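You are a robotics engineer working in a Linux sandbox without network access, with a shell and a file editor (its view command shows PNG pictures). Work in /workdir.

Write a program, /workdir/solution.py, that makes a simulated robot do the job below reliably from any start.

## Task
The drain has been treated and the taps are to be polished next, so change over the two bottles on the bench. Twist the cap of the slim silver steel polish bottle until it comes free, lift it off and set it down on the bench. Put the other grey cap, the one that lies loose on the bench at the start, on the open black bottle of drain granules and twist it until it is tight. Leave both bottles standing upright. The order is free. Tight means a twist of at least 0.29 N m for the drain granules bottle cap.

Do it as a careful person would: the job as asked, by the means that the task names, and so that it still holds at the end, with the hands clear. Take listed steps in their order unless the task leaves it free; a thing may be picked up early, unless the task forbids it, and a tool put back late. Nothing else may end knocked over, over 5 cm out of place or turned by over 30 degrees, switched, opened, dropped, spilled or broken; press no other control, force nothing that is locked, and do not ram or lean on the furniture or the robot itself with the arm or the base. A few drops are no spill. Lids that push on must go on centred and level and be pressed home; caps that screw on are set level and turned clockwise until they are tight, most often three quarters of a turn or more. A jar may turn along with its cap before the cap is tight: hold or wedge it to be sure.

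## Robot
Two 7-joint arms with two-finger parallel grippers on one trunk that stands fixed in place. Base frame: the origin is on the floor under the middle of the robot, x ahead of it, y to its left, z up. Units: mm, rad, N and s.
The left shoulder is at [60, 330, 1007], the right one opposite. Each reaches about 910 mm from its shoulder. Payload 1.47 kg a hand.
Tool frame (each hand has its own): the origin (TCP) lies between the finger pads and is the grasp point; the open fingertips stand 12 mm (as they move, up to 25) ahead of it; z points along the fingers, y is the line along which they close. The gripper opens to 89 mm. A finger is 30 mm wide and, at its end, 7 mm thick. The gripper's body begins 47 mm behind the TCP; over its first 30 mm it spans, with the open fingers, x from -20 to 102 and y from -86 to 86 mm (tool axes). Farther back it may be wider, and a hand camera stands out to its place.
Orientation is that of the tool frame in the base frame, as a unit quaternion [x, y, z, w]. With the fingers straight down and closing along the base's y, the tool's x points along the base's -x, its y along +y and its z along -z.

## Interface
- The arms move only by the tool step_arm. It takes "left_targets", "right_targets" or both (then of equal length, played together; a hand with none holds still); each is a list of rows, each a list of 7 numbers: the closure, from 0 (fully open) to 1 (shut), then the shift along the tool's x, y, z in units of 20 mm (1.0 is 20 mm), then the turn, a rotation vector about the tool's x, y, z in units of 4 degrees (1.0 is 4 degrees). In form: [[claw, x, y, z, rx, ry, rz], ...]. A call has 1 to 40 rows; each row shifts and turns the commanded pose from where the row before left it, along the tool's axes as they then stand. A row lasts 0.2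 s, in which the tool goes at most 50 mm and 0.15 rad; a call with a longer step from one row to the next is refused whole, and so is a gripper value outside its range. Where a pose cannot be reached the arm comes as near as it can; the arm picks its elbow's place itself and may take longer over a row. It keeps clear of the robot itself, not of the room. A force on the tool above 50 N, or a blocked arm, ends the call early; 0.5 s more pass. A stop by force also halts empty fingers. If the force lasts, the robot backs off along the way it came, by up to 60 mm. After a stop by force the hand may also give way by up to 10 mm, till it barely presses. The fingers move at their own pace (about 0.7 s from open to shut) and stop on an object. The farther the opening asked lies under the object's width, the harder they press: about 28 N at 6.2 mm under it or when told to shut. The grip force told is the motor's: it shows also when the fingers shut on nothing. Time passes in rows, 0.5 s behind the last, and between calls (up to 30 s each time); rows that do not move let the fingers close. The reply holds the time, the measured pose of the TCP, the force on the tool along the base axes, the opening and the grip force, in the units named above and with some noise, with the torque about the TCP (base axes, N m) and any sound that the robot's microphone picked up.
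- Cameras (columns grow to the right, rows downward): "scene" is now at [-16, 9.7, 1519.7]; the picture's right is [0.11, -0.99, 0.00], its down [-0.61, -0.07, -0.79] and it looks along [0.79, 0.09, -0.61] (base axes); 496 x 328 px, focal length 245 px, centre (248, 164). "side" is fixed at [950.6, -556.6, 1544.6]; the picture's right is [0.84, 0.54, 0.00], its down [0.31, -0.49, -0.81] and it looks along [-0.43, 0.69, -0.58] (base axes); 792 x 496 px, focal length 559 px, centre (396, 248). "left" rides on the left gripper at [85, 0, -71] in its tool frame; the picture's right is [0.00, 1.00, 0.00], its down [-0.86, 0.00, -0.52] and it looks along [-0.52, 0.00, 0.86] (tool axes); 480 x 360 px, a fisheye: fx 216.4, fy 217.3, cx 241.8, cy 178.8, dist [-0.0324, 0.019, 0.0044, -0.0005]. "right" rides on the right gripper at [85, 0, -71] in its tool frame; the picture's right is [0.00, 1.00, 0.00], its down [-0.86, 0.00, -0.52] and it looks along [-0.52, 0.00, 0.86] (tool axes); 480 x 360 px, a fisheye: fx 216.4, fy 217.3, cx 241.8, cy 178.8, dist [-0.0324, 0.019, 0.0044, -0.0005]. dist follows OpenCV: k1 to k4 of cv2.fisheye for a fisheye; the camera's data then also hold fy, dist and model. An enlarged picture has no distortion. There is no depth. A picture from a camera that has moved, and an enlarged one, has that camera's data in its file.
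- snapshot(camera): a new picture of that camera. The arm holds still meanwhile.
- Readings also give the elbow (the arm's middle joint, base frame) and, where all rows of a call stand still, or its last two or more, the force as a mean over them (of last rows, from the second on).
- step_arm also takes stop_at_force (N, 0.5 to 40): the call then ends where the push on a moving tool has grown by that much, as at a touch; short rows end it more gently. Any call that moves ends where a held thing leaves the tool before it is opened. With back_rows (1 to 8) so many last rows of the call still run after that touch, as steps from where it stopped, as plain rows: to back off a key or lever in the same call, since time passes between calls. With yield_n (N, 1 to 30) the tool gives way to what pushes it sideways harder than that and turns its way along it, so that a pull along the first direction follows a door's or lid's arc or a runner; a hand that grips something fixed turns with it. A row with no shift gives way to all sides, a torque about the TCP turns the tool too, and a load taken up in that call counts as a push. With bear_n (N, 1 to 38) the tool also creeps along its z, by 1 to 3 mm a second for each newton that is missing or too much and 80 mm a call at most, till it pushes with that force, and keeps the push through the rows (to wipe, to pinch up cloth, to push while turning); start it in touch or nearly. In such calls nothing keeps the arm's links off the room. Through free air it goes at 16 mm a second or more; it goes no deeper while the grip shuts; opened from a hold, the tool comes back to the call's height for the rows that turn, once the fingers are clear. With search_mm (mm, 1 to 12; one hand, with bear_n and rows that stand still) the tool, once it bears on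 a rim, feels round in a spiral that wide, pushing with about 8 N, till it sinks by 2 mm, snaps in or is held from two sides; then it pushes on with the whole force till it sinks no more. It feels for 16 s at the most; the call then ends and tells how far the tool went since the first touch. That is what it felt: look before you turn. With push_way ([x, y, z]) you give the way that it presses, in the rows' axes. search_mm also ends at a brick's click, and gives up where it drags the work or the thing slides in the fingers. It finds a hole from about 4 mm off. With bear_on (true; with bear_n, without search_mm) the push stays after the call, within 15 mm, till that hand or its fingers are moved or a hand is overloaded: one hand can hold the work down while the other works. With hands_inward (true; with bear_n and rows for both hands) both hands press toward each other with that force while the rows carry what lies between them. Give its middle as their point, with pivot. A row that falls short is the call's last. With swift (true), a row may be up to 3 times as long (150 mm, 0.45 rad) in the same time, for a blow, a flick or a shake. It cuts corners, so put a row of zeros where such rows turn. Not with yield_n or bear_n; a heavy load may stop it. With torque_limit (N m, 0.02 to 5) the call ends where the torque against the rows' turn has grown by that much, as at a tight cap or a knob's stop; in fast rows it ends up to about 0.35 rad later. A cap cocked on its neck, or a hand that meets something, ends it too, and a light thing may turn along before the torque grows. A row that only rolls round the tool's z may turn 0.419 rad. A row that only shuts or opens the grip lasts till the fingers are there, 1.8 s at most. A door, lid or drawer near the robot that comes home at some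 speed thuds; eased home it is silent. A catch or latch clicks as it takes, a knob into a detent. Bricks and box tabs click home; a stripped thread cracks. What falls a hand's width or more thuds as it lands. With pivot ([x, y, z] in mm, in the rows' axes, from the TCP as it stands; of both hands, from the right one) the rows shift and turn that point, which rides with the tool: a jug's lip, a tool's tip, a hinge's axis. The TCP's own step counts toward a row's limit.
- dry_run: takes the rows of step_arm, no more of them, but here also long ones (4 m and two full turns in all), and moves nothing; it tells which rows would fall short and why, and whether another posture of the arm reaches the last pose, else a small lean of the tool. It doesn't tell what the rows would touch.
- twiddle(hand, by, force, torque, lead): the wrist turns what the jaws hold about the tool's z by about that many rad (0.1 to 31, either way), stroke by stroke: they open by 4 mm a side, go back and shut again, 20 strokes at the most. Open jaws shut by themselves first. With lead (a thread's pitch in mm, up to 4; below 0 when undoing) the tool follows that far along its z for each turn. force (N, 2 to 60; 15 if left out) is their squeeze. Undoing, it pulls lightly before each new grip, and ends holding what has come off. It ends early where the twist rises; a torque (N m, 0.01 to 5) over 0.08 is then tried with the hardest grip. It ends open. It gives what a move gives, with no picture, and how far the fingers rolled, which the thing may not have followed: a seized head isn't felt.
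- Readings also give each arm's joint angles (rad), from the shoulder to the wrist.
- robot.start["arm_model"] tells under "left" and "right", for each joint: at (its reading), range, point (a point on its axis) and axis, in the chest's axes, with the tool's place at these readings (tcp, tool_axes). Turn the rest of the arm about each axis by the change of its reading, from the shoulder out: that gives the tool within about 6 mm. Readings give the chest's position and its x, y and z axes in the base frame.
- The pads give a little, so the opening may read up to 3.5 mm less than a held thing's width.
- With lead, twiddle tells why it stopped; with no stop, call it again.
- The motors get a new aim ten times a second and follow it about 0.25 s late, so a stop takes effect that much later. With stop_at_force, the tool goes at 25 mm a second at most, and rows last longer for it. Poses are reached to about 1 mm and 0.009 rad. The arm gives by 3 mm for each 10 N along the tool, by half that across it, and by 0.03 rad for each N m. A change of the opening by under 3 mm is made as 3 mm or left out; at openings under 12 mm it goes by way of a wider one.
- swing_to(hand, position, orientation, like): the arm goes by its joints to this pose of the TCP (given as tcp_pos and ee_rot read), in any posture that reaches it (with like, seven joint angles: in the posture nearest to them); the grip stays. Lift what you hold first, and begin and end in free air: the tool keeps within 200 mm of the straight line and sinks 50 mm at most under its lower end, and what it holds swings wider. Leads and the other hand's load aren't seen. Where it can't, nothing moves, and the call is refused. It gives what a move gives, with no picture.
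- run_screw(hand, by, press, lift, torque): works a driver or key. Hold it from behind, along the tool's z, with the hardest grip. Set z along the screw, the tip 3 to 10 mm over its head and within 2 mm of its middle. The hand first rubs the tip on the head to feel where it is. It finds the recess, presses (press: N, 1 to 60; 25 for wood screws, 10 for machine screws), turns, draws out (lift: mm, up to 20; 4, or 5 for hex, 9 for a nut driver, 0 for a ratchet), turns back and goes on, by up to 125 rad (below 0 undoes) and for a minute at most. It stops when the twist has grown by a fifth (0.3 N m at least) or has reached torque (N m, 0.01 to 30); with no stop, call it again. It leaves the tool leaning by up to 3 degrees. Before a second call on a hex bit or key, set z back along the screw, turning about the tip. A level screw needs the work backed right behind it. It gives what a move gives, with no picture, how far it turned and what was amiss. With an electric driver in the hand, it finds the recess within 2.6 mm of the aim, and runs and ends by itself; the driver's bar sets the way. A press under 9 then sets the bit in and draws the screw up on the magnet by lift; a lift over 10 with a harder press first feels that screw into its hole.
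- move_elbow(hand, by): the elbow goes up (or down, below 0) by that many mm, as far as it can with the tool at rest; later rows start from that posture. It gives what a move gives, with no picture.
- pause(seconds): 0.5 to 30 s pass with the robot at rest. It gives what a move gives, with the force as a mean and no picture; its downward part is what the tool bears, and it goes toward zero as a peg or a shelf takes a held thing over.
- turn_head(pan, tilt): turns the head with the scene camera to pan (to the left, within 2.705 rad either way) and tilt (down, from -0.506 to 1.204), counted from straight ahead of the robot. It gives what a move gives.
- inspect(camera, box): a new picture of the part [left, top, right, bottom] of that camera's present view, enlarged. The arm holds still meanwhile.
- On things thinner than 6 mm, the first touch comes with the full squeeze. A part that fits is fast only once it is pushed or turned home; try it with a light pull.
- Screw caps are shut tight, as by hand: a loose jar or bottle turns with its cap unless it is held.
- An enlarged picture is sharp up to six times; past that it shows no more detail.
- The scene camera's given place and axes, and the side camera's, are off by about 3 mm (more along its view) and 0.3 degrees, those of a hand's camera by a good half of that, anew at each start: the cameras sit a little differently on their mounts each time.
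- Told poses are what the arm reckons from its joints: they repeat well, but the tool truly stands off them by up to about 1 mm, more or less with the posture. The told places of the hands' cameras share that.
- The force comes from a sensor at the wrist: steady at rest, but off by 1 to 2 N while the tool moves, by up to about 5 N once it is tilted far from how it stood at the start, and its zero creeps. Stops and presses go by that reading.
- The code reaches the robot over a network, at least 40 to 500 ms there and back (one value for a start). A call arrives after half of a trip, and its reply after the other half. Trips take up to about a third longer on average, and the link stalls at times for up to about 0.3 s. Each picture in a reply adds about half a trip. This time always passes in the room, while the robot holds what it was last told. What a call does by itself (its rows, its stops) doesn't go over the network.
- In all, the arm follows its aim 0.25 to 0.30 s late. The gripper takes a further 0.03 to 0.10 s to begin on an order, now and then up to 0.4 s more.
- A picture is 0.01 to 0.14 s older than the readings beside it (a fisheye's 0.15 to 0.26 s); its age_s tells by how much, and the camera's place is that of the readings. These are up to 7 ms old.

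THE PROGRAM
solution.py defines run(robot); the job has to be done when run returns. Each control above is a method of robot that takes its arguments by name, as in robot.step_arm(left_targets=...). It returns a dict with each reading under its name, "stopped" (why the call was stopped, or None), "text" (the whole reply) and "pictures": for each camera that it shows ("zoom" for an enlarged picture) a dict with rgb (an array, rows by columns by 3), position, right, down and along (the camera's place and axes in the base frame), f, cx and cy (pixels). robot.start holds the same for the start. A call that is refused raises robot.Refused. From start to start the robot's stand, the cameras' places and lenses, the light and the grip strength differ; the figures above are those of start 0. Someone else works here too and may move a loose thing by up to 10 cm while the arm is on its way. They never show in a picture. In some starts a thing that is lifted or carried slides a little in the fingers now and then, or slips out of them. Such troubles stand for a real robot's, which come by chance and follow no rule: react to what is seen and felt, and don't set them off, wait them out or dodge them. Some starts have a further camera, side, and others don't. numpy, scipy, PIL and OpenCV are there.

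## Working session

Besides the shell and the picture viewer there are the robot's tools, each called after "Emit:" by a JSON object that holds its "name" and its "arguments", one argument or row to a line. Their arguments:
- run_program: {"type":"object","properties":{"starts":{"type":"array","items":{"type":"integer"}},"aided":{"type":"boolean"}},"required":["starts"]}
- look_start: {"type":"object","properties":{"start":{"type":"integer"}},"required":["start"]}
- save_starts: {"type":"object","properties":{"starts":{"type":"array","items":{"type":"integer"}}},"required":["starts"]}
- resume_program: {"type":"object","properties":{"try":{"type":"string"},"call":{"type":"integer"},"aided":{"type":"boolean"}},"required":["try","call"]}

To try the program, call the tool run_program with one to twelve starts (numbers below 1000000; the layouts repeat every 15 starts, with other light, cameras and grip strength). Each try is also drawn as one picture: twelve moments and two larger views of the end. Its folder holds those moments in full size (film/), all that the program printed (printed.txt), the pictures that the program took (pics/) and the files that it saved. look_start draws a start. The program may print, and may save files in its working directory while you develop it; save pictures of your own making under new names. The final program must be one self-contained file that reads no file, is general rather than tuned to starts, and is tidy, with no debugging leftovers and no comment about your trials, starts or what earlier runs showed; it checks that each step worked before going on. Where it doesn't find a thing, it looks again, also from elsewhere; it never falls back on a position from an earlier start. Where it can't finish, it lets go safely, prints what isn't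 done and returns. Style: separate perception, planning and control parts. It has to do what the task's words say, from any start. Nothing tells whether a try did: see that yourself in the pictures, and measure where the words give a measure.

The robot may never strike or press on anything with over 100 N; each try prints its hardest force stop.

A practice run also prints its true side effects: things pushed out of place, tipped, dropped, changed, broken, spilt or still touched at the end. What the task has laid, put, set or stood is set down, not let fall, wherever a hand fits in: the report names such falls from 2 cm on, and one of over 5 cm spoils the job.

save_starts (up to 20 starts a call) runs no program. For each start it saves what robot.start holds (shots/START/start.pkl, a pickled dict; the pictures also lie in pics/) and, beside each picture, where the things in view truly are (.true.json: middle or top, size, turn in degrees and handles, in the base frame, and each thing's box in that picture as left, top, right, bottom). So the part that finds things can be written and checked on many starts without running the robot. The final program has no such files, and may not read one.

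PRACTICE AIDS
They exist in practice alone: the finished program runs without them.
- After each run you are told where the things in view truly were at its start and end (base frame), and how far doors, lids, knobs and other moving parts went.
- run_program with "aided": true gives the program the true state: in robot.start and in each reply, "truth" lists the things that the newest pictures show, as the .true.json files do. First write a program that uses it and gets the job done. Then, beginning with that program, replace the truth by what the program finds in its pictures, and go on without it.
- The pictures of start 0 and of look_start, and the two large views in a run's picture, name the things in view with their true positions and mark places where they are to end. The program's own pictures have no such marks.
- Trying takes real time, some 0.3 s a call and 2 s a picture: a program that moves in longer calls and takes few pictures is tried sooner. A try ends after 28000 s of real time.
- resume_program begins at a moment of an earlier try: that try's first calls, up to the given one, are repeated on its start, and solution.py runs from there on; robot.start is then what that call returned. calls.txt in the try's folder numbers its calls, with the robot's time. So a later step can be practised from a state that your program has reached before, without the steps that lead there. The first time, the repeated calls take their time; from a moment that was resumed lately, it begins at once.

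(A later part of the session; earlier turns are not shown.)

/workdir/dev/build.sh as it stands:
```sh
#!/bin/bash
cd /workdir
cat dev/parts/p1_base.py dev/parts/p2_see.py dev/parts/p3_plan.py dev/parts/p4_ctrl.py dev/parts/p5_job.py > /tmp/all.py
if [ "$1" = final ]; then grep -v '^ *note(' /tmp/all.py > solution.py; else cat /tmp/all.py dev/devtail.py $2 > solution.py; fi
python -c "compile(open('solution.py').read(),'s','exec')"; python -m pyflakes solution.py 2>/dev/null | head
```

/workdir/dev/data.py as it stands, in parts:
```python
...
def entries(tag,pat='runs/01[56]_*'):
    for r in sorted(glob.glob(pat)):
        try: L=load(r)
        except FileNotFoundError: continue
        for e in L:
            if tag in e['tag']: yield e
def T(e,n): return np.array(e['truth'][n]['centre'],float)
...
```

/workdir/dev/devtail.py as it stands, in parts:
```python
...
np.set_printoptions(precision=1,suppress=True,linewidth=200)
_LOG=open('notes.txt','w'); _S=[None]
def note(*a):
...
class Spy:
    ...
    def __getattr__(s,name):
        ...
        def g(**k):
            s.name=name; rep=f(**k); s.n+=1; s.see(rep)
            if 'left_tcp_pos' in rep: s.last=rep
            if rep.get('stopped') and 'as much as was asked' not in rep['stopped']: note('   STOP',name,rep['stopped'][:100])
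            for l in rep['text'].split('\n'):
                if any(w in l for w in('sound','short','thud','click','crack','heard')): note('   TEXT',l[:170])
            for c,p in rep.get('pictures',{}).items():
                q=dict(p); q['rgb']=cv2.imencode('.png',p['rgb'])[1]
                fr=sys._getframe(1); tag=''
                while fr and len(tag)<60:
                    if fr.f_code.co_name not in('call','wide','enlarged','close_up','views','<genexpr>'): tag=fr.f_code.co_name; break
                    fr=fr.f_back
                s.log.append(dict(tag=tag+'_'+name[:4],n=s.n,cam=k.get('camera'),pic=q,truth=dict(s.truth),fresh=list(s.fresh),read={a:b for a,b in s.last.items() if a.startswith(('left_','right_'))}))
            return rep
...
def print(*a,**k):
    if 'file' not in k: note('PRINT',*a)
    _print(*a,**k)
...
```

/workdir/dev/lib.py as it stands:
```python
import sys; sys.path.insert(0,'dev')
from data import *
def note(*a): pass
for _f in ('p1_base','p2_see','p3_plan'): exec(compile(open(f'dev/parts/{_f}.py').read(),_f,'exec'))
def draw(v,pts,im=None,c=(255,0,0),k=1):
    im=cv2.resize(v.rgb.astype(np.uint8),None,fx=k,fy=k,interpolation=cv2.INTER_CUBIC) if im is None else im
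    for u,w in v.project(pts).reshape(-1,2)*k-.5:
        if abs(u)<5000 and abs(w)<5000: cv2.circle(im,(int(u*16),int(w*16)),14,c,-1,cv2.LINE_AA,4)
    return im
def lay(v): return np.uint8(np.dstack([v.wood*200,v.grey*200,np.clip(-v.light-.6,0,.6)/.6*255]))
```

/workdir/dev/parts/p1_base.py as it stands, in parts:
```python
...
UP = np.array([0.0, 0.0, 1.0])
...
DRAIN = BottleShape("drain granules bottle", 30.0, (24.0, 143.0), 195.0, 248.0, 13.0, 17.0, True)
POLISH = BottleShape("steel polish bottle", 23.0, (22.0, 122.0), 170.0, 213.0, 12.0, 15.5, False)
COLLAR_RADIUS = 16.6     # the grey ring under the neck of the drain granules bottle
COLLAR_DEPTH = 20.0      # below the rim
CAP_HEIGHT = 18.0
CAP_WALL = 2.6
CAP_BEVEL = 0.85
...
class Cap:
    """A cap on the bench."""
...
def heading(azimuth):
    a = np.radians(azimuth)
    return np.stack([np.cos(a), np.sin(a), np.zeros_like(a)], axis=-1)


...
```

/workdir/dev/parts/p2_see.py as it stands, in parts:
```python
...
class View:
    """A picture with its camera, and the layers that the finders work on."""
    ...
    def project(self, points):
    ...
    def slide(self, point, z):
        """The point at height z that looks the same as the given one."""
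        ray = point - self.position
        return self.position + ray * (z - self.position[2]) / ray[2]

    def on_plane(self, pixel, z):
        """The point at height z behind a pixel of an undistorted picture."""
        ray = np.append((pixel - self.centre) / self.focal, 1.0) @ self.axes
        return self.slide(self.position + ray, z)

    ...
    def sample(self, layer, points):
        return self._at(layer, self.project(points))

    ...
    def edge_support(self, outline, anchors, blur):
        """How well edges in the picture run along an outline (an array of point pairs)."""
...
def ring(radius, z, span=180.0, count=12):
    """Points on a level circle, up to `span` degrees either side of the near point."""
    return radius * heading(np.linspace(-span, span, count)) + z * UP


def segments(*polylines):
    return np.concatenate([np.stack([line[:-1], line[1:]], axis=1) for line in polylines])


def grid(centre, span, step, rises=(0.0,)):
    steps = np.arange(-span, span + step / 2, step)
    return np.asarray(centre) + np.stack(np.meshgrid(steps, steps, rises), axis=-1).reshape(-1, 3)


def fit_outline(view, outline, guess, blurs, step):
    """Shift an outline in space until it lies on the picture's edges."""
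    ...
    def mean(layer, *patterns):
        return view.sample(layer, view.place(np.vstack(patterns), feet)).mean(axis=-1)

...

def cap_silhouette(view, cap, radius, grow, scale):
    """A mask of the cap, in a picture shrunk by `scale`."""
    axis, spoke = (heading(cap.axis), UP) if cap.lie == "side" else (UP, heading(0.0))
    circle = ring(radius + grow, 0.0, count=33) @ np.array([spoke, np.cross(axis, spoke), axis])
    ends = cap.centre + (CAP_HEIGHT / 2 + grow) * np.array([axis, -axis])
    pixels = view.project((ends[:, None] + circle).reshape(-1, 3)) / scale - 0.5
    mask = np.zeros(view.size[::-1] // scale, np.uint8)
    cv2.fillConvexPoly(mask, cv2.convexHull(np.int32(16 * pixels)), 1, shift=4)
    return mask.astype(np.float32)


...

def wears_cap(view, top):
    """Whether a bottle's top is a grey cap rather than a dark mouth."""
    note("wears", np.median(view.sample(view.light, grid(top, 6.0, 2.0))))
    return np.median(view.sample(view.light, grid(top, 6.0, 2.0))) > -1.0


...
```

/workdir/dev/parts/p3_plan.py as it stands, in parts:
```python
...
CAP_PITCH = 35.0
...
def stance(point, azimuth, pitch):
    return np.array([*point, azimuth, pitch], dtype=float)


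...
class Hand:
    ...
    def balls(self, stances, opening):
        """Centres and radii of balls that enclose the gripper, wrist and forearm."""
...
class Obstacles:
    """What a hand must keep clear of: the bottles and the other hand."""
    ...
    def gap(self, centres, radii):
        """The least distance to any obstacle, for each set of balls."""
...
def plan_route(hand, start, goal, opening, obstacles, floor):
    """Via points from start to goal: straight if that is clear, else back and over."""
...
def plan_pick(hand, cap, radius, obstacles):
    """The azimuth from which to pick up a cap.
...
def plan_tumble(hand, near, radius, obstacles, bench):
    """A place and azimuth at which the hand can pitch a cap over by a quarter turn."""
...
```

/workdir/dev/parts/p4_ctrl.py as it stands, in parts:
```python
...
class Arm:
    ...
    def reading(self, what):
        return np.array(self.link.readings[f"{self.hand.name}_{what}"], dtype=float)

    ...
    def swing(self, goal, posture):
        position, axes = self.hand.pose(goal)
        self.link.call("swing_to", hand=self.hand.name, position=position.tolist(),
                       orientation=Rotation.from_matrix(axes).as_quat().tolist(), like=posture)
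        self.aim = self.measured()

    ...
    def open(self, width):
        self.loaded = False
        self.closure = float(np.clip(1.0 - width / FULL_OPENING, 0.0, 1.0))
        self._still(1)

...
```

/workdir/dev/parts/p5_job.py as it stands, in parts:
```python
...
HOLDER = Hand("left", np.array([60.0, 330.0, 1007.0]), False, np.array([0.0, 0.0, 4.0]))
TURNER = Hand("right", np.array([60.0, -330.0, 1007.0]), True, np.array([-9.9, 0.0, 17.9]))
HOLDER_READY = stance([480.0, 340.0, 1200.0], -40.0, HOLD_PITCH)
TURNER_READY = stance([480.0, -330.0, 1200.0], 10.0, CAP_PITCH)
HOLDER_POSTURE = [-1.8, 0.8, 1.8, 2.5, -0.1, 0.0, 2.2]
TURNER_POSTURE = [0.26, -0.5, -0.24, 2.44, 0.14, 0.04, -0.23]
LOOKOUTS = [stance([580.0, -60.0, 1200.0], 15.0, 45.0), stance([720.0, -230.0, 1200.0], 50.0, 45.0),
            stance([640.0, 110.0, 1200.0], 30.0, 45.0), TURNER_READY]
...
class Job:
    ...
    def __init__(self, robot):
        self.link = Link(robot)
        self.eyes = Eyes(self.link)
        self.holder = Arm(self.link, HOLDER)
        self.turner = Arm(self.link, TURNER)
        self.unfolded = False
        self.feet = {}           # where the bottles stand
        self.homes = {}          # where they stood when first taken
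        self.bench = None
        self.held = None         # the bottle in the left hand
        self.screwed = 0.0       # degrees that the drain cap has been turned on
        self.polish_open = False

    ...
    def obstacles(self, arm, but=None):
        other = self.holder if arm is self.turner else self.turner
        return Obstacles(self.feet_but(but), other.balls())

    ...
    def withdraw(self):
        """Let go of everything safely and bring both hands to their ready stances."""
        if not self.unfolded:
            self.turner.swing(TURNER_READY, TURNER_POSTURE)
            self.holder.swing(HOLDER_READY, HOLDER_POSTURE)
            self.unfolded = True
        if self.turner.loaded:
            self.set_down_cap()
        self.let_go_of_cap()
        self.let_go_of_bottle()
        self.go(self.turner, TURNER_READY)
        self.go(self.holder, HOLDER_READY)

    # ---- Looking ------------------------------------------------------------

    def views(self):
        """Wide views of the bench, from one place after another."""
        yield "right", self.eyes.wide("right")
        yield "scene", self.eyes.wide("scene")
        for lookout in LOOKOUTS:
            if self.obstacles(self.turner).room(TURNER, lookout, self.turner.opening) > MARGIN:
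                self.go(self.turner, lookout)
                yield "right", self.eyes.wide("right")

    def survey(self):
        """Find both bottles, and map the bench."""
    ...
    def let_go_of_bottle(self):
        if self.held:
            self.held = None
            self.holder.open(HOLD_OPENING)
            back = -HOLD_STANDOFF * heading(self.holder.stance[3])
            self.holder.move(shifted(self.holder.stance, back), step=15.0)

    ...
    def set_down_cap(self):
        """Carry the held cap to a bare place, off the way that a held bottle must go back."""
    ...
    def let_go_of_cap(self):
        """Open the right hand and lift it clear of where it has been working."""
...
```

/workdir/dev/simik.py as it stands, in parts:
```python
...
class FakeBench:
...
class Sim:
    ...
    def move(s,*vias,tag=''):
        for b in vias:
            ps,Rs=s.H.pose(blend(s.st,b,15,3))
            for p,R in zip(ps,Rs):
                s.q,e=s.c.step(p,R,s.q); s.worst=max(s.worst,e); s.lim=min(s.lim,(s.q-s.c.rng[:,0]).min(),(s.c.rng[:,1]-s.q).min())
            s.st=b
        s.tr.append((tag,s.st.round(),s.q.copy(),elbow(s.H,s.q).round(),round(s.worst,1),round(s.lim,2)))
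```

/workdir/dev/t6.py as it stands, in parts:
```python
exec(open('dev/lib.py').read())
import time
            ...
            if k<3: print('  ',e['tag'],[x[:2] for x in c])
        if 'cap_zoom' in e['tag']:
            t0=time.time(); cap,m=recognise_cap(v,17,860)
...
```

```bash
cd /workdir; cat > dev/t17.py <<'EOF'
__name__='x'; exec(open('dev/t14.py').read())
import sys
rng=np.random.default_rng(int(sys.argv[1]))
RD,Q=stance([620,-380,1120],30,40),[-1.45,1.54,2.18,1.98,-1.35,1.24,0.09]
HB=HOLDER.balls(HOLDER_READY,86)
for n in range(24):
    X=[690,740,790][n%3]; feet={DRAIN:np.array([X,-20,860.]),POLISH:np.array([X,200,860.])}; b=FakeBench(X); O=Obstacles(feet,HB)
    cap=Cap(np.array([X+rng.uniform(-130,60),rng.uniform(-330,150),877]),'side',rng.uniform(0,180)); s=Sim(TURNER,RD,Q); K0=cap.centre.round(); azs=[]
    go=lambda g:s.move(*plan_route(TURNER,s.st,g,50,O,860))
    try:
      for k in range(4):
        a=plan_pick(TURNER,cap,17,O); azs.append(round(a)); go(stance(cap.centre+55*UP-45*heading(a),a,35)); s.move(stance(cap.centre+40*UP,a,35),stance(cap.centre,a,35),stance(cap.centre+25*UP,a,35))
        pl,az=plan_tumble(TURNER,cap.centre,17,O,b); ab=pl+20*UP
        if cap.lie=='side' and abs(heading(cap.axis)@heading(a))<.5:
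            go(stance(ab,az-90,35)); s.move(stance(pl,az-90,35),stance(pl+50*UP,az-90,35)); cap=Cap(pl,'side',az%180)
        else:
            go(stance(ab,az,35)); s.move(stance(ab,az,120),stance(pl,az,120),stance(pl+50*UP,az,120),stance(pl+50*UP,az,35))
            cap=Cap(pl,'side',az%180) if cap.lie!='side' else Cap(pl,'inverted')
      go(RD)
    except Trouble as t: print(t,end=' ')
    print(K0,azs,pl,'worst',round(s.worst,1),'lim',round(s.lim,2),s.q,np.min([t[3] for t in s.tr] or [[0]],0))
EOF
(python dev/t17.py 1 > /tmp/a0 &  python dev/t17.py 2 > /tmp/a1; wait); cat /tmp/a0 /tmp/a1
```

```text
[657. 126. 877.] [26, 8, 92, 8] [ 642.25 -248.78  877.  ] worst 575.3 lim 0.0 [-0.95  2.06 -0.32 -0.05 -1.96 -1.66  3.05] [ 121. -566.  825.]
[ 790. -180.  877.] [76, 7, 91, 7] [ 700.24 -255.32  877.  ] worst 0.7 lim 0.14 [-1.52  1.43  2.11  1.99 -1.25  1.12  0.06] [ 119. -614.  947.]
[ 817. -134.  877.] [9, 92, 8, 92] [ 712.26 -238.58  877.  ] worst 0.7 lim 0.33 [-1.61  1.28  2.03  2.   -1.1   0.97  0.01] [  96. -605.  985.]
[565.  32. 877.] [97, 18, 102, 18] [ 610.24 -148.31  877.  ] worst 0.7 lim 0.01 [-1.47  1.51  2.15  1.98 -1.32  1.2   0.09] [ 132. -615.  905.]
[673.  48. 877.] [55, 7, 91, 7] [ 702.65 -251.55  877.  ] worst 0.7 lim 0.24 [-1.61  1.29  2.04  2.   -1.11  0.98  0.01] [  98. -606.  973.]
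[ 746. -266.  877.] [73, 6, 90, 6] [ 716.16 -265.66  877.  ] worst 0.7 lim 0.17 [-1.53  1.41  2.1   1.99 -1.24  1.1   0.06] [ 117. -613.  949.]
[ 599. -204.  877.] [-45, 8, 92, 8] [ 643.66 -249.09  877.  ] worst 0.7 lim 0.47 [-1.95  0.65  1.96  2.09 -0.18  0.57 -0.57] [  45. -567. 1007.]
[663. -97. 877.] [-3, 7, 91, 7] [ 693.28 -247.11  877.  ] worst 0.7 lim 0.39 [-1.73  1.04  1.95  2.04 -0.82  0.77 -0.14] [  69. -577.  995.]
the cap cannot be reached [843.  18. 877.] [] [ 693.28 -247.11  877.  ] worst 0 lim 9 [-1.45  1.54  2.18  1.98 -1.35  1.24  0.09] [0]
[ 613. -253.  877.] [-5, 8, 92, 8] [ 642.61 -252.89  877.  ] worst 0.7 lim 0.36 [-1.75  1.02  1.95  2.04 -0.79  0.75 -0.16] [  67. -602.  983.]
[ 708. -274.  877.] [-68, 5, 89, 5] [ 708.05 -274.38  877.  ] worst 0.7 lim 0.44 [-1.77  0.97  1.94  2.04 -0.73  0.72 -0.19] [  63. -567. 1005.]
the cap cannot be reached [808. -36. 877.] [] [ 708.05 -274.38  877.  ] worst 0 lim 9 [-1.45  1.54  2.18  1.98 -1.35  1.24  0.09] [0]
[568. -76. 877.] [83, 18, 102, 18] [ 612.52 -151.28  877.  ] worst 0.7 lim 0.09 [-1.57  1.36  2.07  2.   -1.18  1.04  0.04] [ 108. -611.  912.]
[622. -22. 877.] [-27, 6, 90, 6] [ 696.85 -262.16  877.  ] worst 0.7 lim 0.46 [-1.79  0.93  1.94  2.05 -0.67  0.69 -0.23] [  59. -559. 1009.]
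[ 773. -205.  877.] [-29, 8, 92, 8] [ 712.66 -235.15  877.  ] worst 0.7 lim 0.37 [-1.71  1.09  1.97  2.03 -0.89  0.81 -0.1 ] [  74. -585.  996.]
[657. -85. 877.] [46, 92, 8, 92] [ 641.8  -249.77  877.  ] worst 0.7 lim 0.2 [-1.56  1.36  2.07  2.   -1.18  1.04  0.04] [ 108. -613.  949.]
[638.  63. 877.] [33, 91, 7, 91] [ 698.11 -251.58  877.  ] worst 0.7 lim 0.32 [-1.62  1.25  2.02  2.01 -1.07  0.94 -0.01] [  93. -603.  981.]
[ 810. -238.  877.] [-36, 0, 84, 0] [ 719.55 -328.02  877.  ] worst 0.7 lim 0.37 [-1.71  1.09  1.97  2.03 -0.89  0.81 -0.1 ] [  74. -593.  995.]
[ 596. -291.  877.] [-26, 4, 88, 4] [ 641.35 -290.85  877.  ] worst 0.7 lim 0.42 [-1.89  0.75  1.94  2.08 -0.36  0.6  -0.44] [  48. -585.  995.]
[774.  91. 877.] [-5, 91, 7, 91] [ 698.64 -254.26  877.  ] worst 0.7 lim 0.44 [-1.74  1.02  1.95  2.04 -0.8   0.75 -0.15] [  67. -574. 1007.]
[ 712. -327.  877.] [-64, 0, 84, 0] [ 712.07 -326.6   877.  ] worst 0.7 lim 0.42 [-1.74  1.02  1.95  2.04 -0.8   0.75 -0.16] [  67. -574. 1003.]
the cap cannot be reached [697.  71. 877.] [] [ 712.07 -326.6   877.  ] worst 0 lim 9 [-1.45  1.54  2.18  1.98 -1.35  1.24  0.09] [0]
[651. -23. 877.] [-35, 7, 91, 7] [ 695.89 -248.12  877.  ] worst 0.7 lim 0.46 [-1.79  0.94  1.94  2.05 -0.68  0.69 -0.23] [  60. -560. 1008.]
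[ 843. -258.  877.] [-3, 90, 6, 90] [ 708.1  -257.75  877.  ] worst 0.7 lim 0.33 [-1.61  1.27  2.03  2.01 -1.09  0.96  0.  ] [  95. -605.  983.]
[ 610. -187.  877.] [-33, 8, 92, 8] [ 639.71 -246.72  877.  ] worst 1191.4 lim 0.0 [-3.05  1.16 -0.86 -0.05 -1.59 -1.66  3.05] [-235. -567.  846.]
[627. -42. 877.] [-49, 17, 101, 17] [ 657.46 -146.95  877.  ] worst 0.7 lim 0.47 [-1.85  0.81  1.93  2.07 -0.48  0.62 -0.36] [  51. -536. 1009.]
[ 696. -304.  877.] [49, 2, 86, 2] [ 710.7  -303.53  877.  ] worst 0.7 lim 0.1 [-1.55  1.38  2.08  1.99 -1.21  1.07  0.05] [ 112. -612.  916.]
the cap cannot be reached [685. -60. 877.] [] [ 710.7  -303.53  877.  ] worst 0 lim 9 [-1.45  1.54  2.18  1.98 -1.35  1.24  0.09] [0]
[692.  -9. 877.] [-14, 91, 7, 91] [ 692.2  -248.74  877.  ] worst 0.7 lim 0.39 [-1.71  1.09  1.97  2.03 -0.89  0.81 -0.1 ] [  74. -585.  995.]
[780. 134. 877.] [33, 101, 17, 101] [ 690.31 -135.63  877.  ] worst 0.7 lim 0.39 [-1.67  1.16  1.99  2.02 -0.98  0.87 -0.05] [  82. -594.  997.]
[ 634. -240.  877.] [62, 7, 91, 7] [ 649.41 -255.12  877.  ] worst 0.7 lim 0.06 [-1.56  1.37  2.08  2.   -1.19  1.06  0.04] [ 110. -612.  904.]
[707.  98. 877.] [50, 91, 7, 91] [ 692.1  -247.22  877.  ] worst 0.7 lim 0.36 [-1.68  1.15  1.99  2.02 -0.96  0.85 -0.06] [  80. -593.  989.]
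[720. 114. 877.] [-5, 101, 17, 101] [ 690.45 -141.38  877.  ] worst 0.7 lim 0.4 [-1.69  1.13  1.98  2.02 -0.94  0.84 -0.07] [  78. -591.  999.]
[ 692. -279.  877.] [19, 5, 89, 5] [ 691.81 -278.54  877.  ] worst 0.7 lim 0.22 [-1.62  1.26  2.02  2.01 -1.08  0.95 -0.  ] [  93. -612.  963.]
[648.  95. 877.] [32, 91, 7, 91] [ 693.36 -250.46  877.  ] worst 0.7 lim 0.33 [-1.64  1.23  2.01  2.01 -1.05  0.92 -0.02] [  90. -601.  981.]
the cap cannot be reached [821. -21. 877.] [] [ 693.36 -250.46  877.  ] worst 0 lim 9 [-1.45  1.54  2.18  1.98 -1.35  1.24  0.09] [0]
the cap cannot be reached [658. -45. 877.] [] [ 693.36 -250.46  877.  ] worst 0 lim 9 [-1.45  1.54  2.18  1.98 -1.35  1.24  0.09] [0]
[693.  98. 877.] [20, 91, 7, 91] [ 693.26 -246.72  877.  ] worst 0.7 lim 0.35 [-1.66  1.18  1.99  2.02 -0.99  0.88 -0.04] [  84. -596.  986.]
[818. -91. 877.] [35, 92, 8, 92] [ 712.58 -240.93  877.  ] worst 0.7 lim 0.29 [-1.57  1.34  2.06  2.   -1.17  1.03  0.03] [ 105. -610.  980.]
[624. -79. 877.] [39, 8, 92, 8] [ 639.41 -244.04  877.  ] worst 0.7 lim 0.24 [-1.66  1.19  2.    2.02 -1.    0.88 -0.04] [  84. -614.  958.]
[ 629. -311.  877.] [-54, 2, 86, 2] [ 704.13 -311.47  877.  ] worst 0.7 lim 0.44 [-1.78  0.95  1.94  2.05 -0.7   0.7  -0.22] [  61. -562. 1006.]
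[747. 101. 877.] [60, 102, 18, 102] [ 686.72 -124.09  877.  ] worst 0.7 lim 0.31 [-1.65  1.2   2.    2.01 -1.02  0.9  -0.03] [  86. -598.  975.]
[633. 137. 877.] [17, 91, 7, 91] [ 648.17 -252.63  877.  ] worst 0.7 lim 0.36 [-1.72  1.07  1.96  2.03 -0.87  0.79 -0.11] [  72. -594.  986.]
[ 756. -135.  877.] [35, 7, 91, 7] [ 710.52 -254.55  877.  ] worst 0.7 lim 0.23 [-1.58  1.34  2.06  2.   -1.16  1.02  0.03] [ 105. -610.  970.]
[ 693. -243.  877.] [-71, 8, 92, 8] [ 707.64 -243.02  877.  ] worst 0.7 lim 0.45 [-1.77  0.98  1.94  2.05 -0.74  0.72 -0.19] [  63. -567. 1007.]
[ 581. -320.  877.] [-30, 1, 85, 1] [ 641.4  -320.44  877.  ] worst 0.7 lim 0.42 [-1.9   0.74  1.94  2.08 -0.34  0.59 -0.45] [  47. -593.  995.]
[ 629. -114.  877.] [88, 16, 100, 16] [ 658.89 -158.72  877.  ] worst 0.7 lim 0.12 [-1.55  1.38  2.08  1.99 -1.2   1.07  0.05] [ 111. -612.  926.]
[778. -88. 877.] [79, 96, 12, 96] [ 702.85 -193.07  877.  ] worst 0.7 lim 0.25 [-1.54  1.4   2.09  1.99 -1.22  1.08  0.05] [ 114. -613.  973.]
```

```bash
cd /workdir; cat dev/t6.py; cat > dev/t18.py <<'EOF'
exec(open('dev/lib.py').read())
import itertools,time
def top_fit(view,radius,guess):
    outline=segments(ring(radius-CAP_BEVEL,0.0,count=73)); fits=[]
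    mm=np.linalg.norm(guess-view.position)/view.focal[0]
    for rise in(-8.,0.,8.):
        places=grid(view.slide(guess,guess[2]+rise),16.,.8)
        start=places[np.argmax(view.edge_support(outline,places,3.0))]
        fits.append(fit_outline(view,outline,start,(3.,1.5),.25))
    top,sup=max(fits,key=lambda f:f[1])
    # worst sixth
    parts=[view.edge_support(outline[k:k+9],top,1.5) for k in range(0,72,9)]
    return top,sup,np.sort(parts),mm
for e in itertools.chain(entries('find_cap_insp','runs/017*'),entries('approach_cap_insp','runs/017*'),entries('cap_zoom')):
    if C not in e['fresh']: continue
    v=View(e['pic']); t=e['truth'][C]; g=v.on_plane(v.size/2,878.)
    t0=time.time(); top,sup,parts,mm=top_fit(v,17,g)
    print(e['run'],e['n'],e['tag'],'tilt',t['tilt'],'mm/px %.2f'%mm,'sup %.2f'%sup,parts[:3],top-(T(e,C)+9*UP),'%.1fs'%(time.time()-t0))
EOF
python dev/t18.py | awk '{print}' | sort -k5,5n -k9,9n | cut -c1-140 | awk 'NR%2==0'
```

```text
exec(open('dev/lib.py').read())
import time
ims=[]
np.set_printoptions(precision=1)
for k,r in enumerate(sorted(glob.glob('runs/01[56]_*'))):
    L=load(r); out=r[9:]
    places=np.stack(np.meshgrid(np.arange(520,960,4.),np.arange(-620,420,4.),[869.]),-1).reshape(-1,3)
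    for e in L:
        v=View(e['pic'])
        if e['tag'] in('ready_zoom','ready_right','tipped_right1','tipped_zoom2'):
            c=cap_candidates(v,17,places); 
            if k<3: print('  ',e['tag'],[x[:2] for x in c])
        if 'cap_zoom' in e['tag']:
            t0=time.time(); cap,m=recognise_cap(v,17,860)
            tr=e['truth'][C]; out+=f" {cap.lie[0]}{cap.axis:.0f}/{tr['tilt']} {(cap.centre-tr['centre'])[:2].round().astype(int)} {m:.2f};"
            if k in(0,3) and len(ims)<16:
                im=v.rgb.astype(np.uint8); cs=cv2.findContours(cap_silhouette(v,cap,17,0,1).astype(np.uint8),0,2)[0]; cv2.drawContours(im,cs,-1,(255,0,0),2); ims+=[im,lay(v)]
    print(out,round(time.time()-t0,2))
__import__('data').grid(ims,8,190)
016_start3 24 cap_zoom0 tilt 0 mm/px 0.16 sup 0.67 [0.48 0.48 0.54] [-1.73 -0.08  3.27] 0.1s
016_start9 24 cap_zoom0 tilt 0 mm/px 0.16 sup 0.67 [0.49 0.49 0.51] [-4.07  0.   -1.21] 0.1s
016_start4 24 cap_zoom0 tilt 0 mm/px 0.16 sup 0.68 [0.47 0.49 0.59] [-2.33  0.69  6.91] 0.1s
016_start8 95 cap_zoom4 tilt 0 mm/px 0.16 sup 0.68 [0.45 0.5  0.51] [-2.09 -0.92  5.41] 0.1s
016_start6 24 cap_zoom0 tilt 0 mm/px 0.16 sup 0.69 [0.49 0.5  0.55] [-1.99 -0.57  2.33] 0.1s
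016_start10 24 cap_zoom0 tilt 0 mm/px 0.16 sup 0.70 [0.51 0.52 0.57] [-1.04  1.15  2.44] 0.1s
017_start2 20 approach_cap_insp tilt 0 mm/px 0.17 sup 0.70 [0.49 0.53 0.53] [-1.34 -1.64  2.97] 0.2s
015_start2 91 cap_zoom4 tilt 0 mm/px 0.16 sup 0.71 [0.49 0.53 0.55] [-2.29 -0.92  2.95] 0.1s
016_start4 94 cap_zoom4 tilt 0 mm/px 0.16 sup 0.71 [0.47 0.54 0.54] [-2.44  2.77  6.41] 0.1s
016_start5 93 cap_zoom4 tilt 0 mm/px 0.16 sup 0.71 [0.49 0.52 0.53] [-1.53  0.49  1.46] 0.1s
016_start5 90 cap_zoom4 tilt 0 mm/px 0.16 sup 0.72 [0.46 0.54 0.56] [-1.57 -0.05  1.04] 0.1s
017_start2 109 find_cap_insp tilt 0 mm/px 0.29 sup 0.76 [0.49 0.53 0.54] [-7.95 -2.63  7.95] 0.1s
017_start2 89 find_cap_insp tilt 0 mm/px 0.29 sup 0.76 [0.5  0.52 0.52] [-7.83 -2.46  8.45] 0.1s
016_start8 75 cap_zoom3 tilt 90 mm/px 0.17 sup 0.16 [0.02 0.05 0.11] [-1.29 -4.55 -0.3 ] 0.1s
016_start5 43 cap_zoom1 tilt 90 mm/px 0.16 sup 0.18 [-0.04 -0.02  0.02] [-1.54  5.71 -0.21] 0.1s
016_start7 78 cap_zoom3 tilt 90 mm/px 0.17 sup 0.18 [0.09 0.09 0.14] [-3.31 -1.71 -3.44] 0.1s
015_start2 73 cap_zoom3 tilt 90 mm/px 0.17 sup 0.19 [0.02 0.04 0.11] [ -3.03   4.16 -20.13] 0.2s
016_start3 75 cap_zoom3 tilt 90 mm/px 0.17 sup 0.19 [-0.02 -0.01  0.01] [ 0.14 -2.35  4.34] 0.2s
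016_start4 79 cap_zoom3 tilt 90 mm/px 0.17 sup 0.19 [-0.02  0.07  0.16] [  1.95   3.96 -17.87] 0.1s
016_start7 82 cap_zoom3 tilt 90 mm/px 0.18 sup 0.19 [-0.04  0.04  0.13] [-6.89 -3.51 -4.67] 0.2s
015_start2 80 cap_zoom3 tilt 90 mm/px 0.19 sup 0.20 [-0.02  0.01  0.04] [-4.19  4.56 -2.03] 0.1s
016_start3 41 cap_zoom1 tilt 90 mm/px 0.17 sup 0.20 [0.   0.   0.12] [  7.28   6.7  -25.62] 0.2s
016_start6 72 cap_zoom3 tilt 90 mm/px 0.17 sup 0.20 [-0.    0.1   0.12] [ -3.43   3.74 -15.71] 0.1s
016_start10 82 cap_zoom3 tilt 90 mm/px 0.18 sup 0.21 [-0.05  0.08  0.16] [ -2.79   0.06 -14.34] 0.1s
016_start3 82 cap_zoom3 tilt 90 mm/px 0.18 sup 0.21 [0.04 0.06 0.16] [ -2.07  -0.24 -15.5 ] 0.1s
016_start5 36 cap_zoom1 tilt 90 mm/px 0.17 sup 0.21 [0.09 0.11 0.12] [  0.57   0.7  -10.59] 0.1s
016_start5 75 cap_zoom3 tilt 90 mm/px 0.17 sup 0.21 [-0.02  0.11  0.12] [ -3.93   1.94 -12.67] 0.1s
016_start7 75 cap_zoom3 tilt 90 mm/px 0.17 sup 0.21 [0.05 0.08 0.09] [ -4.79   4.   -15.87] 0.1s
016_start8 41 cap_zoom1 tilt 90 mm/px 0.17 sup 0.21 [0.04 0.06 0.09] [ -6.1  -10.93  10.84] 0.1s
015_start2 36 cap_zoom1 tilt 90 mm/px 0.17 sup 0.22 [-0.02  0.03  0.1 ] [  6.7    5.8  -22.97] 0.2s
016_start4 39 cap_zoom1 tilt 90 mm/px 0.17 sup 0.22 [0.12 0.15 0.15] [-0.91 -4.07  0.24] 0.1s
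016_start4 81 cap_zoom3 tilt 90 mm/px 0.19 sup 0.22 [0.03 0.12 0.12] [ -0.76   2.05 -13.38] 0.2s
016_start7 36 cap_zoom1 tilt 90 mm/px 0.17 sup 0.22 [0.04 0.12 0.14] [-2.   -5.47  3.09] 0.1s
016_start7 43 cap_zoom1 tilt 90 mm/px 0.17 sup 0.22 [-0.11  0.04  0.12] [  7.66   8.19 -31.06] 0.2s
016_start3 39 cap_zoom1 tilt 90 mm/px 0.17 sup 0.23 [0.08 0.15 0.19] [-1.37 -4.26  1.55] 0.1s
016_start4 76 cap_zoom3 tilt 90 mm/px 0.17 sup 0.23 [0.03 0.04 0.11] [ -5.83   4.29 -16.79] 0.1s
016_start5 39 cap_zoom1 tilt 90 mm/px 0.17 sup 0.23 [0.06 0.11 0.21] [-0.88 -4.12 -0.16] 0.1s
016_start7 39 cap_zoom1 tilt 90 mm/px 0.17 sup 0.23 [0.03 0.05 0.19] [-1.27 -5.53  1.86] 0.1s
015_start2 41 cap_zoom1 tilt 90 mm/px 0.18 sup 0.24 [0.02 0.04 0.18] [-5.72 -9.26 14.13] 0.2s
016_start10 36 cap_zoom1 tilt 90 mm/px 0.17 sup 0.24 [-0.01 -0.01  0.  ] [  1.17 -16.6  -10.37] 0.1s
016_start10 41 cap_zoom1 tilt 90 mm/px 0.19 sup 0.24 [0.03 0.09 0.15] [-2.56 -4.3   1.51] 0.1s
016_start6 40 cap_zoom1 tilt 90 mm/px 0.17 sup 0.24 [0.12 0.15 0.2 ] [-4.64 -8.55 10.34] 0.2s
016_start6 74 cap_zoom3 tilt 90 mm/px 0.17 sup 0.25 [0.14 0.15 0.17] [  0.59  -3.86 -21.34] 0.2s
016_start10 61 cap_zoom2 tilt 180 mm/px 0.16 sup 0.89 [0.25 0.27 0.6 ] [ 2.6   0.31 -7.04] 0.1s
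016_start10 58 cap_zoom2 tilt 180 mm/px 0.16 sup 0.90 [0.34 0.37 0.51] [ 3.36  0.49 -7.22] 0.1s
016_start4 62 cap_zoom2 tilt 180 mm/px 0.16 sup 1.39 [1.01 1.09 1.18] [  7.02   4.03 -14.13] 0.1s
```

```bash
cd /workdir; python - <<'EOF'
p='dev/parts/p2_see.py'; s=open(p).read()
a=s.index('def cap_silhouette'); b=s.index('def wears_cap')
s=s[:a]+'''def fit_round_top(view, outline, guess, span):
    """Fit the outline of a round top within `span` of a guess. Returns its middle and support."""
    fits = []
    for rise in (-8.0, -4.0, 0.0, 4.0, 8.0):
        places = grid(view.slide(guess, guess[2] + rise), span, span / 20.0)
        start = places[np.argmax(view.edge_support(outline, places, 3.0))]
        fits.append(fit_outline(view, outline, start, (3.0, 1.5), 0.25))
    return max(fits, key=lambda fit: fit[1])


def cap_outline(radius):
    return segments(ring(radius - CAP_BEVEL, 0.0, count=73))


def recognise_cap(view, radius, bench):
    """The cap in an enlarged picture of a patch of the bench, or None."""
    return standing_cap(view, radius, bench) or lying_cap(view, radius, bench)


def standing_cap(view, radius, bench):
    """A cap that shows a level, round top: its closed end, or a light rim about a dark inside."""
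    z = bench + CAP_HEIGHT
    top, support = fit_round_top(view, cap_outline(radius), view.on_plane(view.size / 2, z), 18.0)
    note("standing", top, support)
    if support < 0.45 or abs(top[2] - z) > 0.16 * (view.position[2] - z):
        return None
    top = view.slide(top, z)
    rim, inside = (top + ring(radius - share * CAP_WALL, 0.0, count=37) for share in (0.5, 2.2))
    hollow = np.median(view.sample(view.light, rim) - view.sample(view.light, inside)) > 0.3
    if not hollow and view.sample(view.grey, inside).mean() < 0.5:
        return None
    return Cap(top - CAP_HEIGHT / 2 * UP, "inverted" if hollow else "upright")


def lying_cap(view, radius, bench):
    """A cap on its side, found by its silhouette."""
    scale = 3
    layer = cv2.resize(view.grey - view.wood, view.size // scale, interpolation=cv2.INTER_AREA)

    def silhouette(centre, axis, grow):
        along = heading(axis)
        circle = ring(radius + grow, 0.0, count=33) @ np.array([UP, np.cross(along, UP), along])
        ends = centre + (CAP_HEIGHT / 2 + grow) * np.array([along, -along])
        pixels = view.project((ends[:, None] + circle).reshape(-1, 3)) / scale - 0.5
        mask = np.zeros(layer.shape, np.uint8)
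        cv2.fillConvexPoly(mask, cv2.convexHull(np.int32(16 * pixels)), 1, shift=4)
        return mask.astype(np.float32)

    def match(axis, pixel):
        centre = view.on_plane(pixel, bench + radius)
        core, body, halo = (silhouette(centre, axis, grow) for grow in (-4.0, 0.0, 3.0))
        weights = [(core, 0.1), (body - core, 0.15), (halo - body, -0.25)]
        kernel = sum(mask * weight / max(mask.sum(), 1.0) for mask, weight in weights)
        merit = 0.5 + cv2.filter2D(layer, -1, kernel, borderType=cv2.BORDER_CONSTANT)
        _, best, _, peak = cv2.minMaxLoc(merit)
        pixel = pixel + scale * (peak - view.size // scale // 2)
        return best, Cap(view.on_plane(pixel, bench + radius), "side", axis)

    axes = np.arange(0.0, 180.0, 4.0)
    _, cap = max((match(axis, view.size / 2) for axis in axes[::3]), key=lambda m: m[0])
    merit, cap = max((match(axis, view.project(cap.centre)) for axis in axes), key=lambda m: m[0])
    note("lying", cap, merit)
    return cap if merit > 0.74 else None


def find_top(view, shape, capped, guess):
    """The middle of a cap's top, or of a bare neck's rim, near the guess, or None."""
    if capped:
        outline = cap_outline(shape.cap_radius)
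    else:
        outline = segments(ring(shape.neck_radius, 0.0, count=49),
                           ring(COLLAR_RADIUS, -COLLAR_DEPTH, 100.0, 33),
                           ring(shape.neck_radius, -COLLAR_DEPTH, 70.0, 21))
    top, support = fit_round_top(view, outline, guess, 13.0)
    note("top", capped, top, top - guess, support)
    return top if support > 0.4 and abs(top[2] - guess[2]) < 14.0 else None


'''+s[b:]
open(p,'w').write(s)

p='dev/parts/p5_job.py'; s=open(p).read()
s=s.replace('''TURNER_READY = stance([480.0, -330.0, 1200.0], 10.0, CAP_PITCH)
HOLDER_POSTURE = [-1.8, 0.8, 1.8, 2.5, -0.1, 0.0, 2.2]
TURNER_POSTURE = [0.26, -0.5, -0.24, 2.44, 0.14, 0.04, -0.23]
''','''TURNER_READY = stance([620.0, -380.0, 1120.0], 30.0, 40.0)
# Joint angles at the ready stances: with the elbows out, the work stays far from the joints' ends.
HOLDER_POSTURE = [-2.5, 1.0, 2.43, 2.49, 0.35, 0.55, 2.1]
TURNER_POSTURE = [-1.45, 1.54, 2.18, 1.98, -1.35, 1.24, 0.09]
''')
a=s.index('        if not self.unfolded:'); b=s.index('    # ---- Looking')
s=s[:a]+'''        if self.turner.loaded:
            self.set_down_cap()
        self.let_go_of_cap()
        self.let_go_of_bottle()
        self.make_ready(self.turner, TURNER_READY, TURNER_POSTURE)
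        self.make_ready(self.holder, HOLDER_READY, HOLDER_POSTURE)

    def make_ready(self, arm, goal, posture):
        """Go to a ready stance. There, in free air, an arm that has drifted is set right."""
        try:
            if self.bench:
                self.go(arm, goal)
        except Trouble:
            if self.obstacles(arm).gap(*arm.balls()) < 120.0:
                raise
        if np.abs(arm.reading("joint angles") - posture).max() > 0.3:
            arm.swing(goal, posture)

'''+s[b:]
s=s.replace("        self.unfolded = False\n","")
open(p,'w').write(s)

p='dev/devtail.py'; s=open(p).read()
s=s.replace("            if rep.get('stopped') and","            if name=='swing_to' or (name=='step_arm' and len(k.get('right_targets',k.get('left_targets')))>8): _J.write('[%d] %s %s %s | %s %s\\n'%(s.n,name,rep['right_tcp_pos'],rep['right_joint angles'],rep['left_tcp_pos'],rep['left_joint angles'])); _J.flush()\n            if rep.get('stopped') and")
s=s.replace("_S=[None]","_S=[None]; _J=open('joints.txt','w')")
open(p,'w').write(s)
EOF
cat > dev/t6.py <<'EOF'
exec(open('dev/lib.py').read())
import itertools,collections
cnt=collections.Counter(); errs=collections.defaultdict(list)
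for e in itertools.chain(entries('find_cap_insp','runs/017*'),entries('approach_cap_insp','runs/017*'),entries('cap_zoom')):
    if C not in e['fresh']: continue
    cap=recognise_cap(View(e['pic']),17,860); t=e['truth'][C]['tilt']; cnt[t,cap and cap.lie]+=1
    if cap: errs[t].append((cap.centre-T(e,C))[:2])
print(cnt)
for t in errs: print(t,np.mean(errs[t],0),np.abs(errs[t]).max(0))
EOF
python dev/t6.py; dev/build.sh
```

```text
Counter({(90, 'side'): 60, (0, 'upright'): 27, (180, 'inverted'): 6})
0 [-1.04  0.02] [4.52 3.21]
90 [-0.3  -0.08] [2.35 3.43]
180 [0.25 0.57] [1.31 3.52]
```

Emit:
{"name": "run_program", "arguments": {
  "starts": [2],
  "aided": true
}}

```text
start 2: the program ran to its end; ended at 389 s after 240 calls; force stops 0; side effects: none; picture: runs/018_start2/film.png
truly, at the start (base frame, mm): steel polish bottle middle [740.0, 200.0, 966.0], turned -90.0 degrees; drain granules bottle middle [740.0, -20.0, 984.0], turned -90.0 degrees
truly, at the end (base frame, mm): steel polish bottle middle [739.0, 198.0, 966.0], turned -88.0 degrees; drain granules bottle middle [741.0, -21.0, 984.0], turned -89.0 degrees; toothbrush head middle [938.0, -480.0, 1049.0], turned -90.0 degrees; steel polish bottle cap middle [662.0, -159.0, 869.0], turned -112.0 degrees; electric toothbrush power button middle [924.0, -480.0, 965.0], slid to -0.0 (shut 0.0, open 3.0); drain granules bottle cap middle [741.0, -21.0, 1103.0], turned 47.0 degrees; electric toothbrush middle [940.0, -480.0, 935.0], turned -90.0 degrees; bench jug middle [925.0, -200.0, 932.0], turned 0.0 degrees
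truly, parts that move: electric toothbrush power button slides from 0 (shut) to 3 (open) mm: -0 at the start, -0 to -0 on the way, -0 at the end; bench third top drawer slides from 0 (shut) to 400 (open) mm: 0 at the start, 0 to 0 on the way, 0 at the end; roller heater switch slides from 0 (shut) to 18 (open) mm: 0 at the start, 0 to 0 on the way, 0 at the end; straightener arm turns from 0 (shut) to 9 (open) degrees: 9 at the start, 9 to 9 on the way, 9 at the end; brush washer pad turns from 0 (shut) to 360 (open) degrees: 0 at the start, 0 to 0 on the way, 0 at the end; bench second top drawer slides from 0 (shut) to 400 (open) mm: 0 at the start, 0 to 0 on the way, 0 at the end; ultraviolet steriliser box start button slides from 0 (shut) to 3 (open) mm: -0 at the start, -0 to -0 on the way, -0 at the end; brush washer switch slides from 0 (shut) to 18 (open) mm: 0 at the start, 0 to 0 on the way, 0 at the end
Done: capping the drain granules bottle.
Done: uncapping the steel polish bottle.
Done: leaving both bottles upright in their places.
```

```bash
cd /workdir; cut -c1-200 runs/018_start2/notes.txt
```

```text
[1]       TRUTH drain cap [720.0, -170.0, 869.0] 0
[2]       TRUTH steel cap [740.0, 200.0, 1067.0] 0
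[6] bottle drain [748.3 -27.9 859. ] 0.99
[6] bottle steel [734.7 190.7 869.1] 0.81
[9] standing [ 718.4 -175.3  884. ] 0.74
[13] bottle drain [736.3 -17.9 859.9] 1.00
[15] work place [736.3 -17.9 859.9] (np.float64(-2.0), np.float64(54.0))
[20] wears -2.53
[20] top False [ 739.7  -19.8 1111.5] [ 3.4 -1.9  3.6] 0.87
[24] wears -2.84
[24] top False [ 740.9  -20.3 1108.5] [ 1.2 -0.6  0.6] 0.93
[24] axis (740.8-18.9j) camera error (-1.1-0.9j)
[29] standing [ 718.2 -171.7  880.4] 0.67
[31] bench 861.01 859.87
[34]       TRUTH drain cap [720.0, -171.0, 893.0] 0
[36]       TRUTH drain cap [740.0, -18.0, 1146.0] 0
[38]       TRUTH drain cap [739.0, -17.0, 1124.0] 0
[42] top True [ 740.2  -18.4 1135.4] [-0.6  0.5 -0.6] 0.65
[45]       TRUTH drain cap [740.0, -20.0, 1106.0] 0
[45] seat [  0.7  -1.9 -25.4] short by 0.07
[48] turned 55.57 twist 0.02 [1.6 1.1 2.9]
[54] turned 111.35 twist -0.01 [ 1.1 -1.1  0.8]
[60] turned 166.80 twist -0.03 [ 1.8 -1.2  0.7]
[66] turned 222.62 twist 0.00 [ 2.6 -0.9  0.1]
[71]    STOP step_arm stopped in row 11 (right hand): the torque grew by the amount asked; the commanded pose is now the m
[72] turned 250.55 twist -0.20 [0.3 0.1 1. ]
[74] turned 252.35 twist 0.28 [ 1.2 -0.7  0.2]
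[76] turned 254.95 twist 0.24 [0.4 0.  0. ]
[78] turned 257.35 twist 0.35 [ 0.6 -0.8  0. ]
[80] turned 259.85 twist 0.40 [ 0.7 -0.5 -0.1]
[82] turned 262.23 twist 0.42 [ 0.7 -0.6  0.2]
[84] turned 264.55 twist 0.52 [ 0.7 -0.3  0.1]
[96] bottle drain [745.7 -28.  862.3] 0.99
[96] bottle steel [734.7 190.7 869.1] 0.83
[100] bottle steel [734.6 203.5 859.7] 1.00
[102] work place [714.6 183.5 861. ] (np.float64(10.0), np.float64(66.0))
[103]       TRUTH steel tle [719.0, 179.0, 970.0] 0
[103]       TRUTH steel cap [719.0, 179.0, 1071.0] 0
[113] wears 0.06
[113] top True [ 720.1  178.  1083.1] [ 5.5 -5.5  6.1] 0.84
[117] wears 0.13
[117] top True [ 718.7  178.9 1082.4] [-1.4  0.9  5.4] 0.62
[117] axis (720.3+179.8j) camera error (-1.7-0.6j)
[122] undone 56.02 [-0.7 -0.4  2.4]
[127] undone 111.59 [-0.5  1.2  0.6]
[132] undone 167.58 [-0.7  2.2  1.7]
[138] undone 222.99 [0.2 0.8 2.9]
[144] undone 278.75 [0.8 0.6 2.1]
[145]       TRUTH steel cap [720.0, 177.0, 1085.0] 0
[146]       TRUTH steel cap [720.0, 177.0, 1113.0] 0
[147] set down [690.3  89.8 870.   33.7  35. ]
[148]       TRUTH steel cap [692.0, 86.0, 897.0] 62
[152]       TRUTH steel cap [691.0, 91.0, 878.0] 62
[153]       TRUTH steel cap [657.0, 78.0, 869.0] 180
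[159] standing [671.6 115.3 822.3] 0.20
[159] lying Cap(centre=array([658.9,  78. , 876.5]), lie='side', axis=np.float64(36.0)) 0.93
[163] standing [657.9  76.2 875.6] 0.93
[167] standing [661.3  79.9 863.9] 1.38
[169]       TRUTH steel tle [740.0, 197.0, 971.0] 1
[185] standing [661.2  79.9 863.6] 1.39
[187] bench 861.39 861.01
[190]       TRUTH steel cap [657.0, 77.0, 893.0] 180
[192]       TRUTH steel cap [654.0, -131.0, 895.0] 180
[194]       TRUTH steel cap [656.0, -135.0, 895.0] 95
[196]       TRUTH steel cap [656.0, -135.0, 877.0] 95
[197]       TRUTH steel cap [662.0, -133.0, 876.0] 90
[203] standing [ 660.6 -137.9  869.2] 0.29
[203] lying Cap(centre=array([ 661.1, -134.4,  876.9]), lie='side', axis=np.float64(100.0)) 0.97
[207] standing [ 658.  -131.1  869.3] 0.23
[207] lying Cap(centre=array([ 663.4, -134.1,  876.9]), lie='side', axis=np.float64(100.0)) 0.83
[212] standing [ 658.4 -131.4  870.6] 0.21
[212] lying Cap(centre=array([ 663.7, -133.8,  876.9]), lie='side', axis=np.float64(104.0)) 0.83
[214] bench 861.12 861.39
[217]       TRUTH steel cap [662.0, -132.0, 901.0] 90
[219]       TRUTH steel cap [661.0, -155.0, 903.0] 90
[221]       TRUTH steel cap [663.0, -159.0, 889.0] 5
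[223]       TRUTH steel cap [663.0, -159.0, 870.0] 5
[224]       TRUTH steel cap [662.0, -159.0, 869.0] 0
[230] standing [ 659.4 -161.2  886.3] 0.70
[237] bottle drain [751.7 -28.  857.5] 0.99
[237] bottle steel [734.2 188.2 869.4] 0.85
[240] PRINT Done: capping the drain granules bottle.
[240] PRINT Done: uncapping the steel polish bottle.
[240] PRINT Done: leaving both bottles upright in their places.
```

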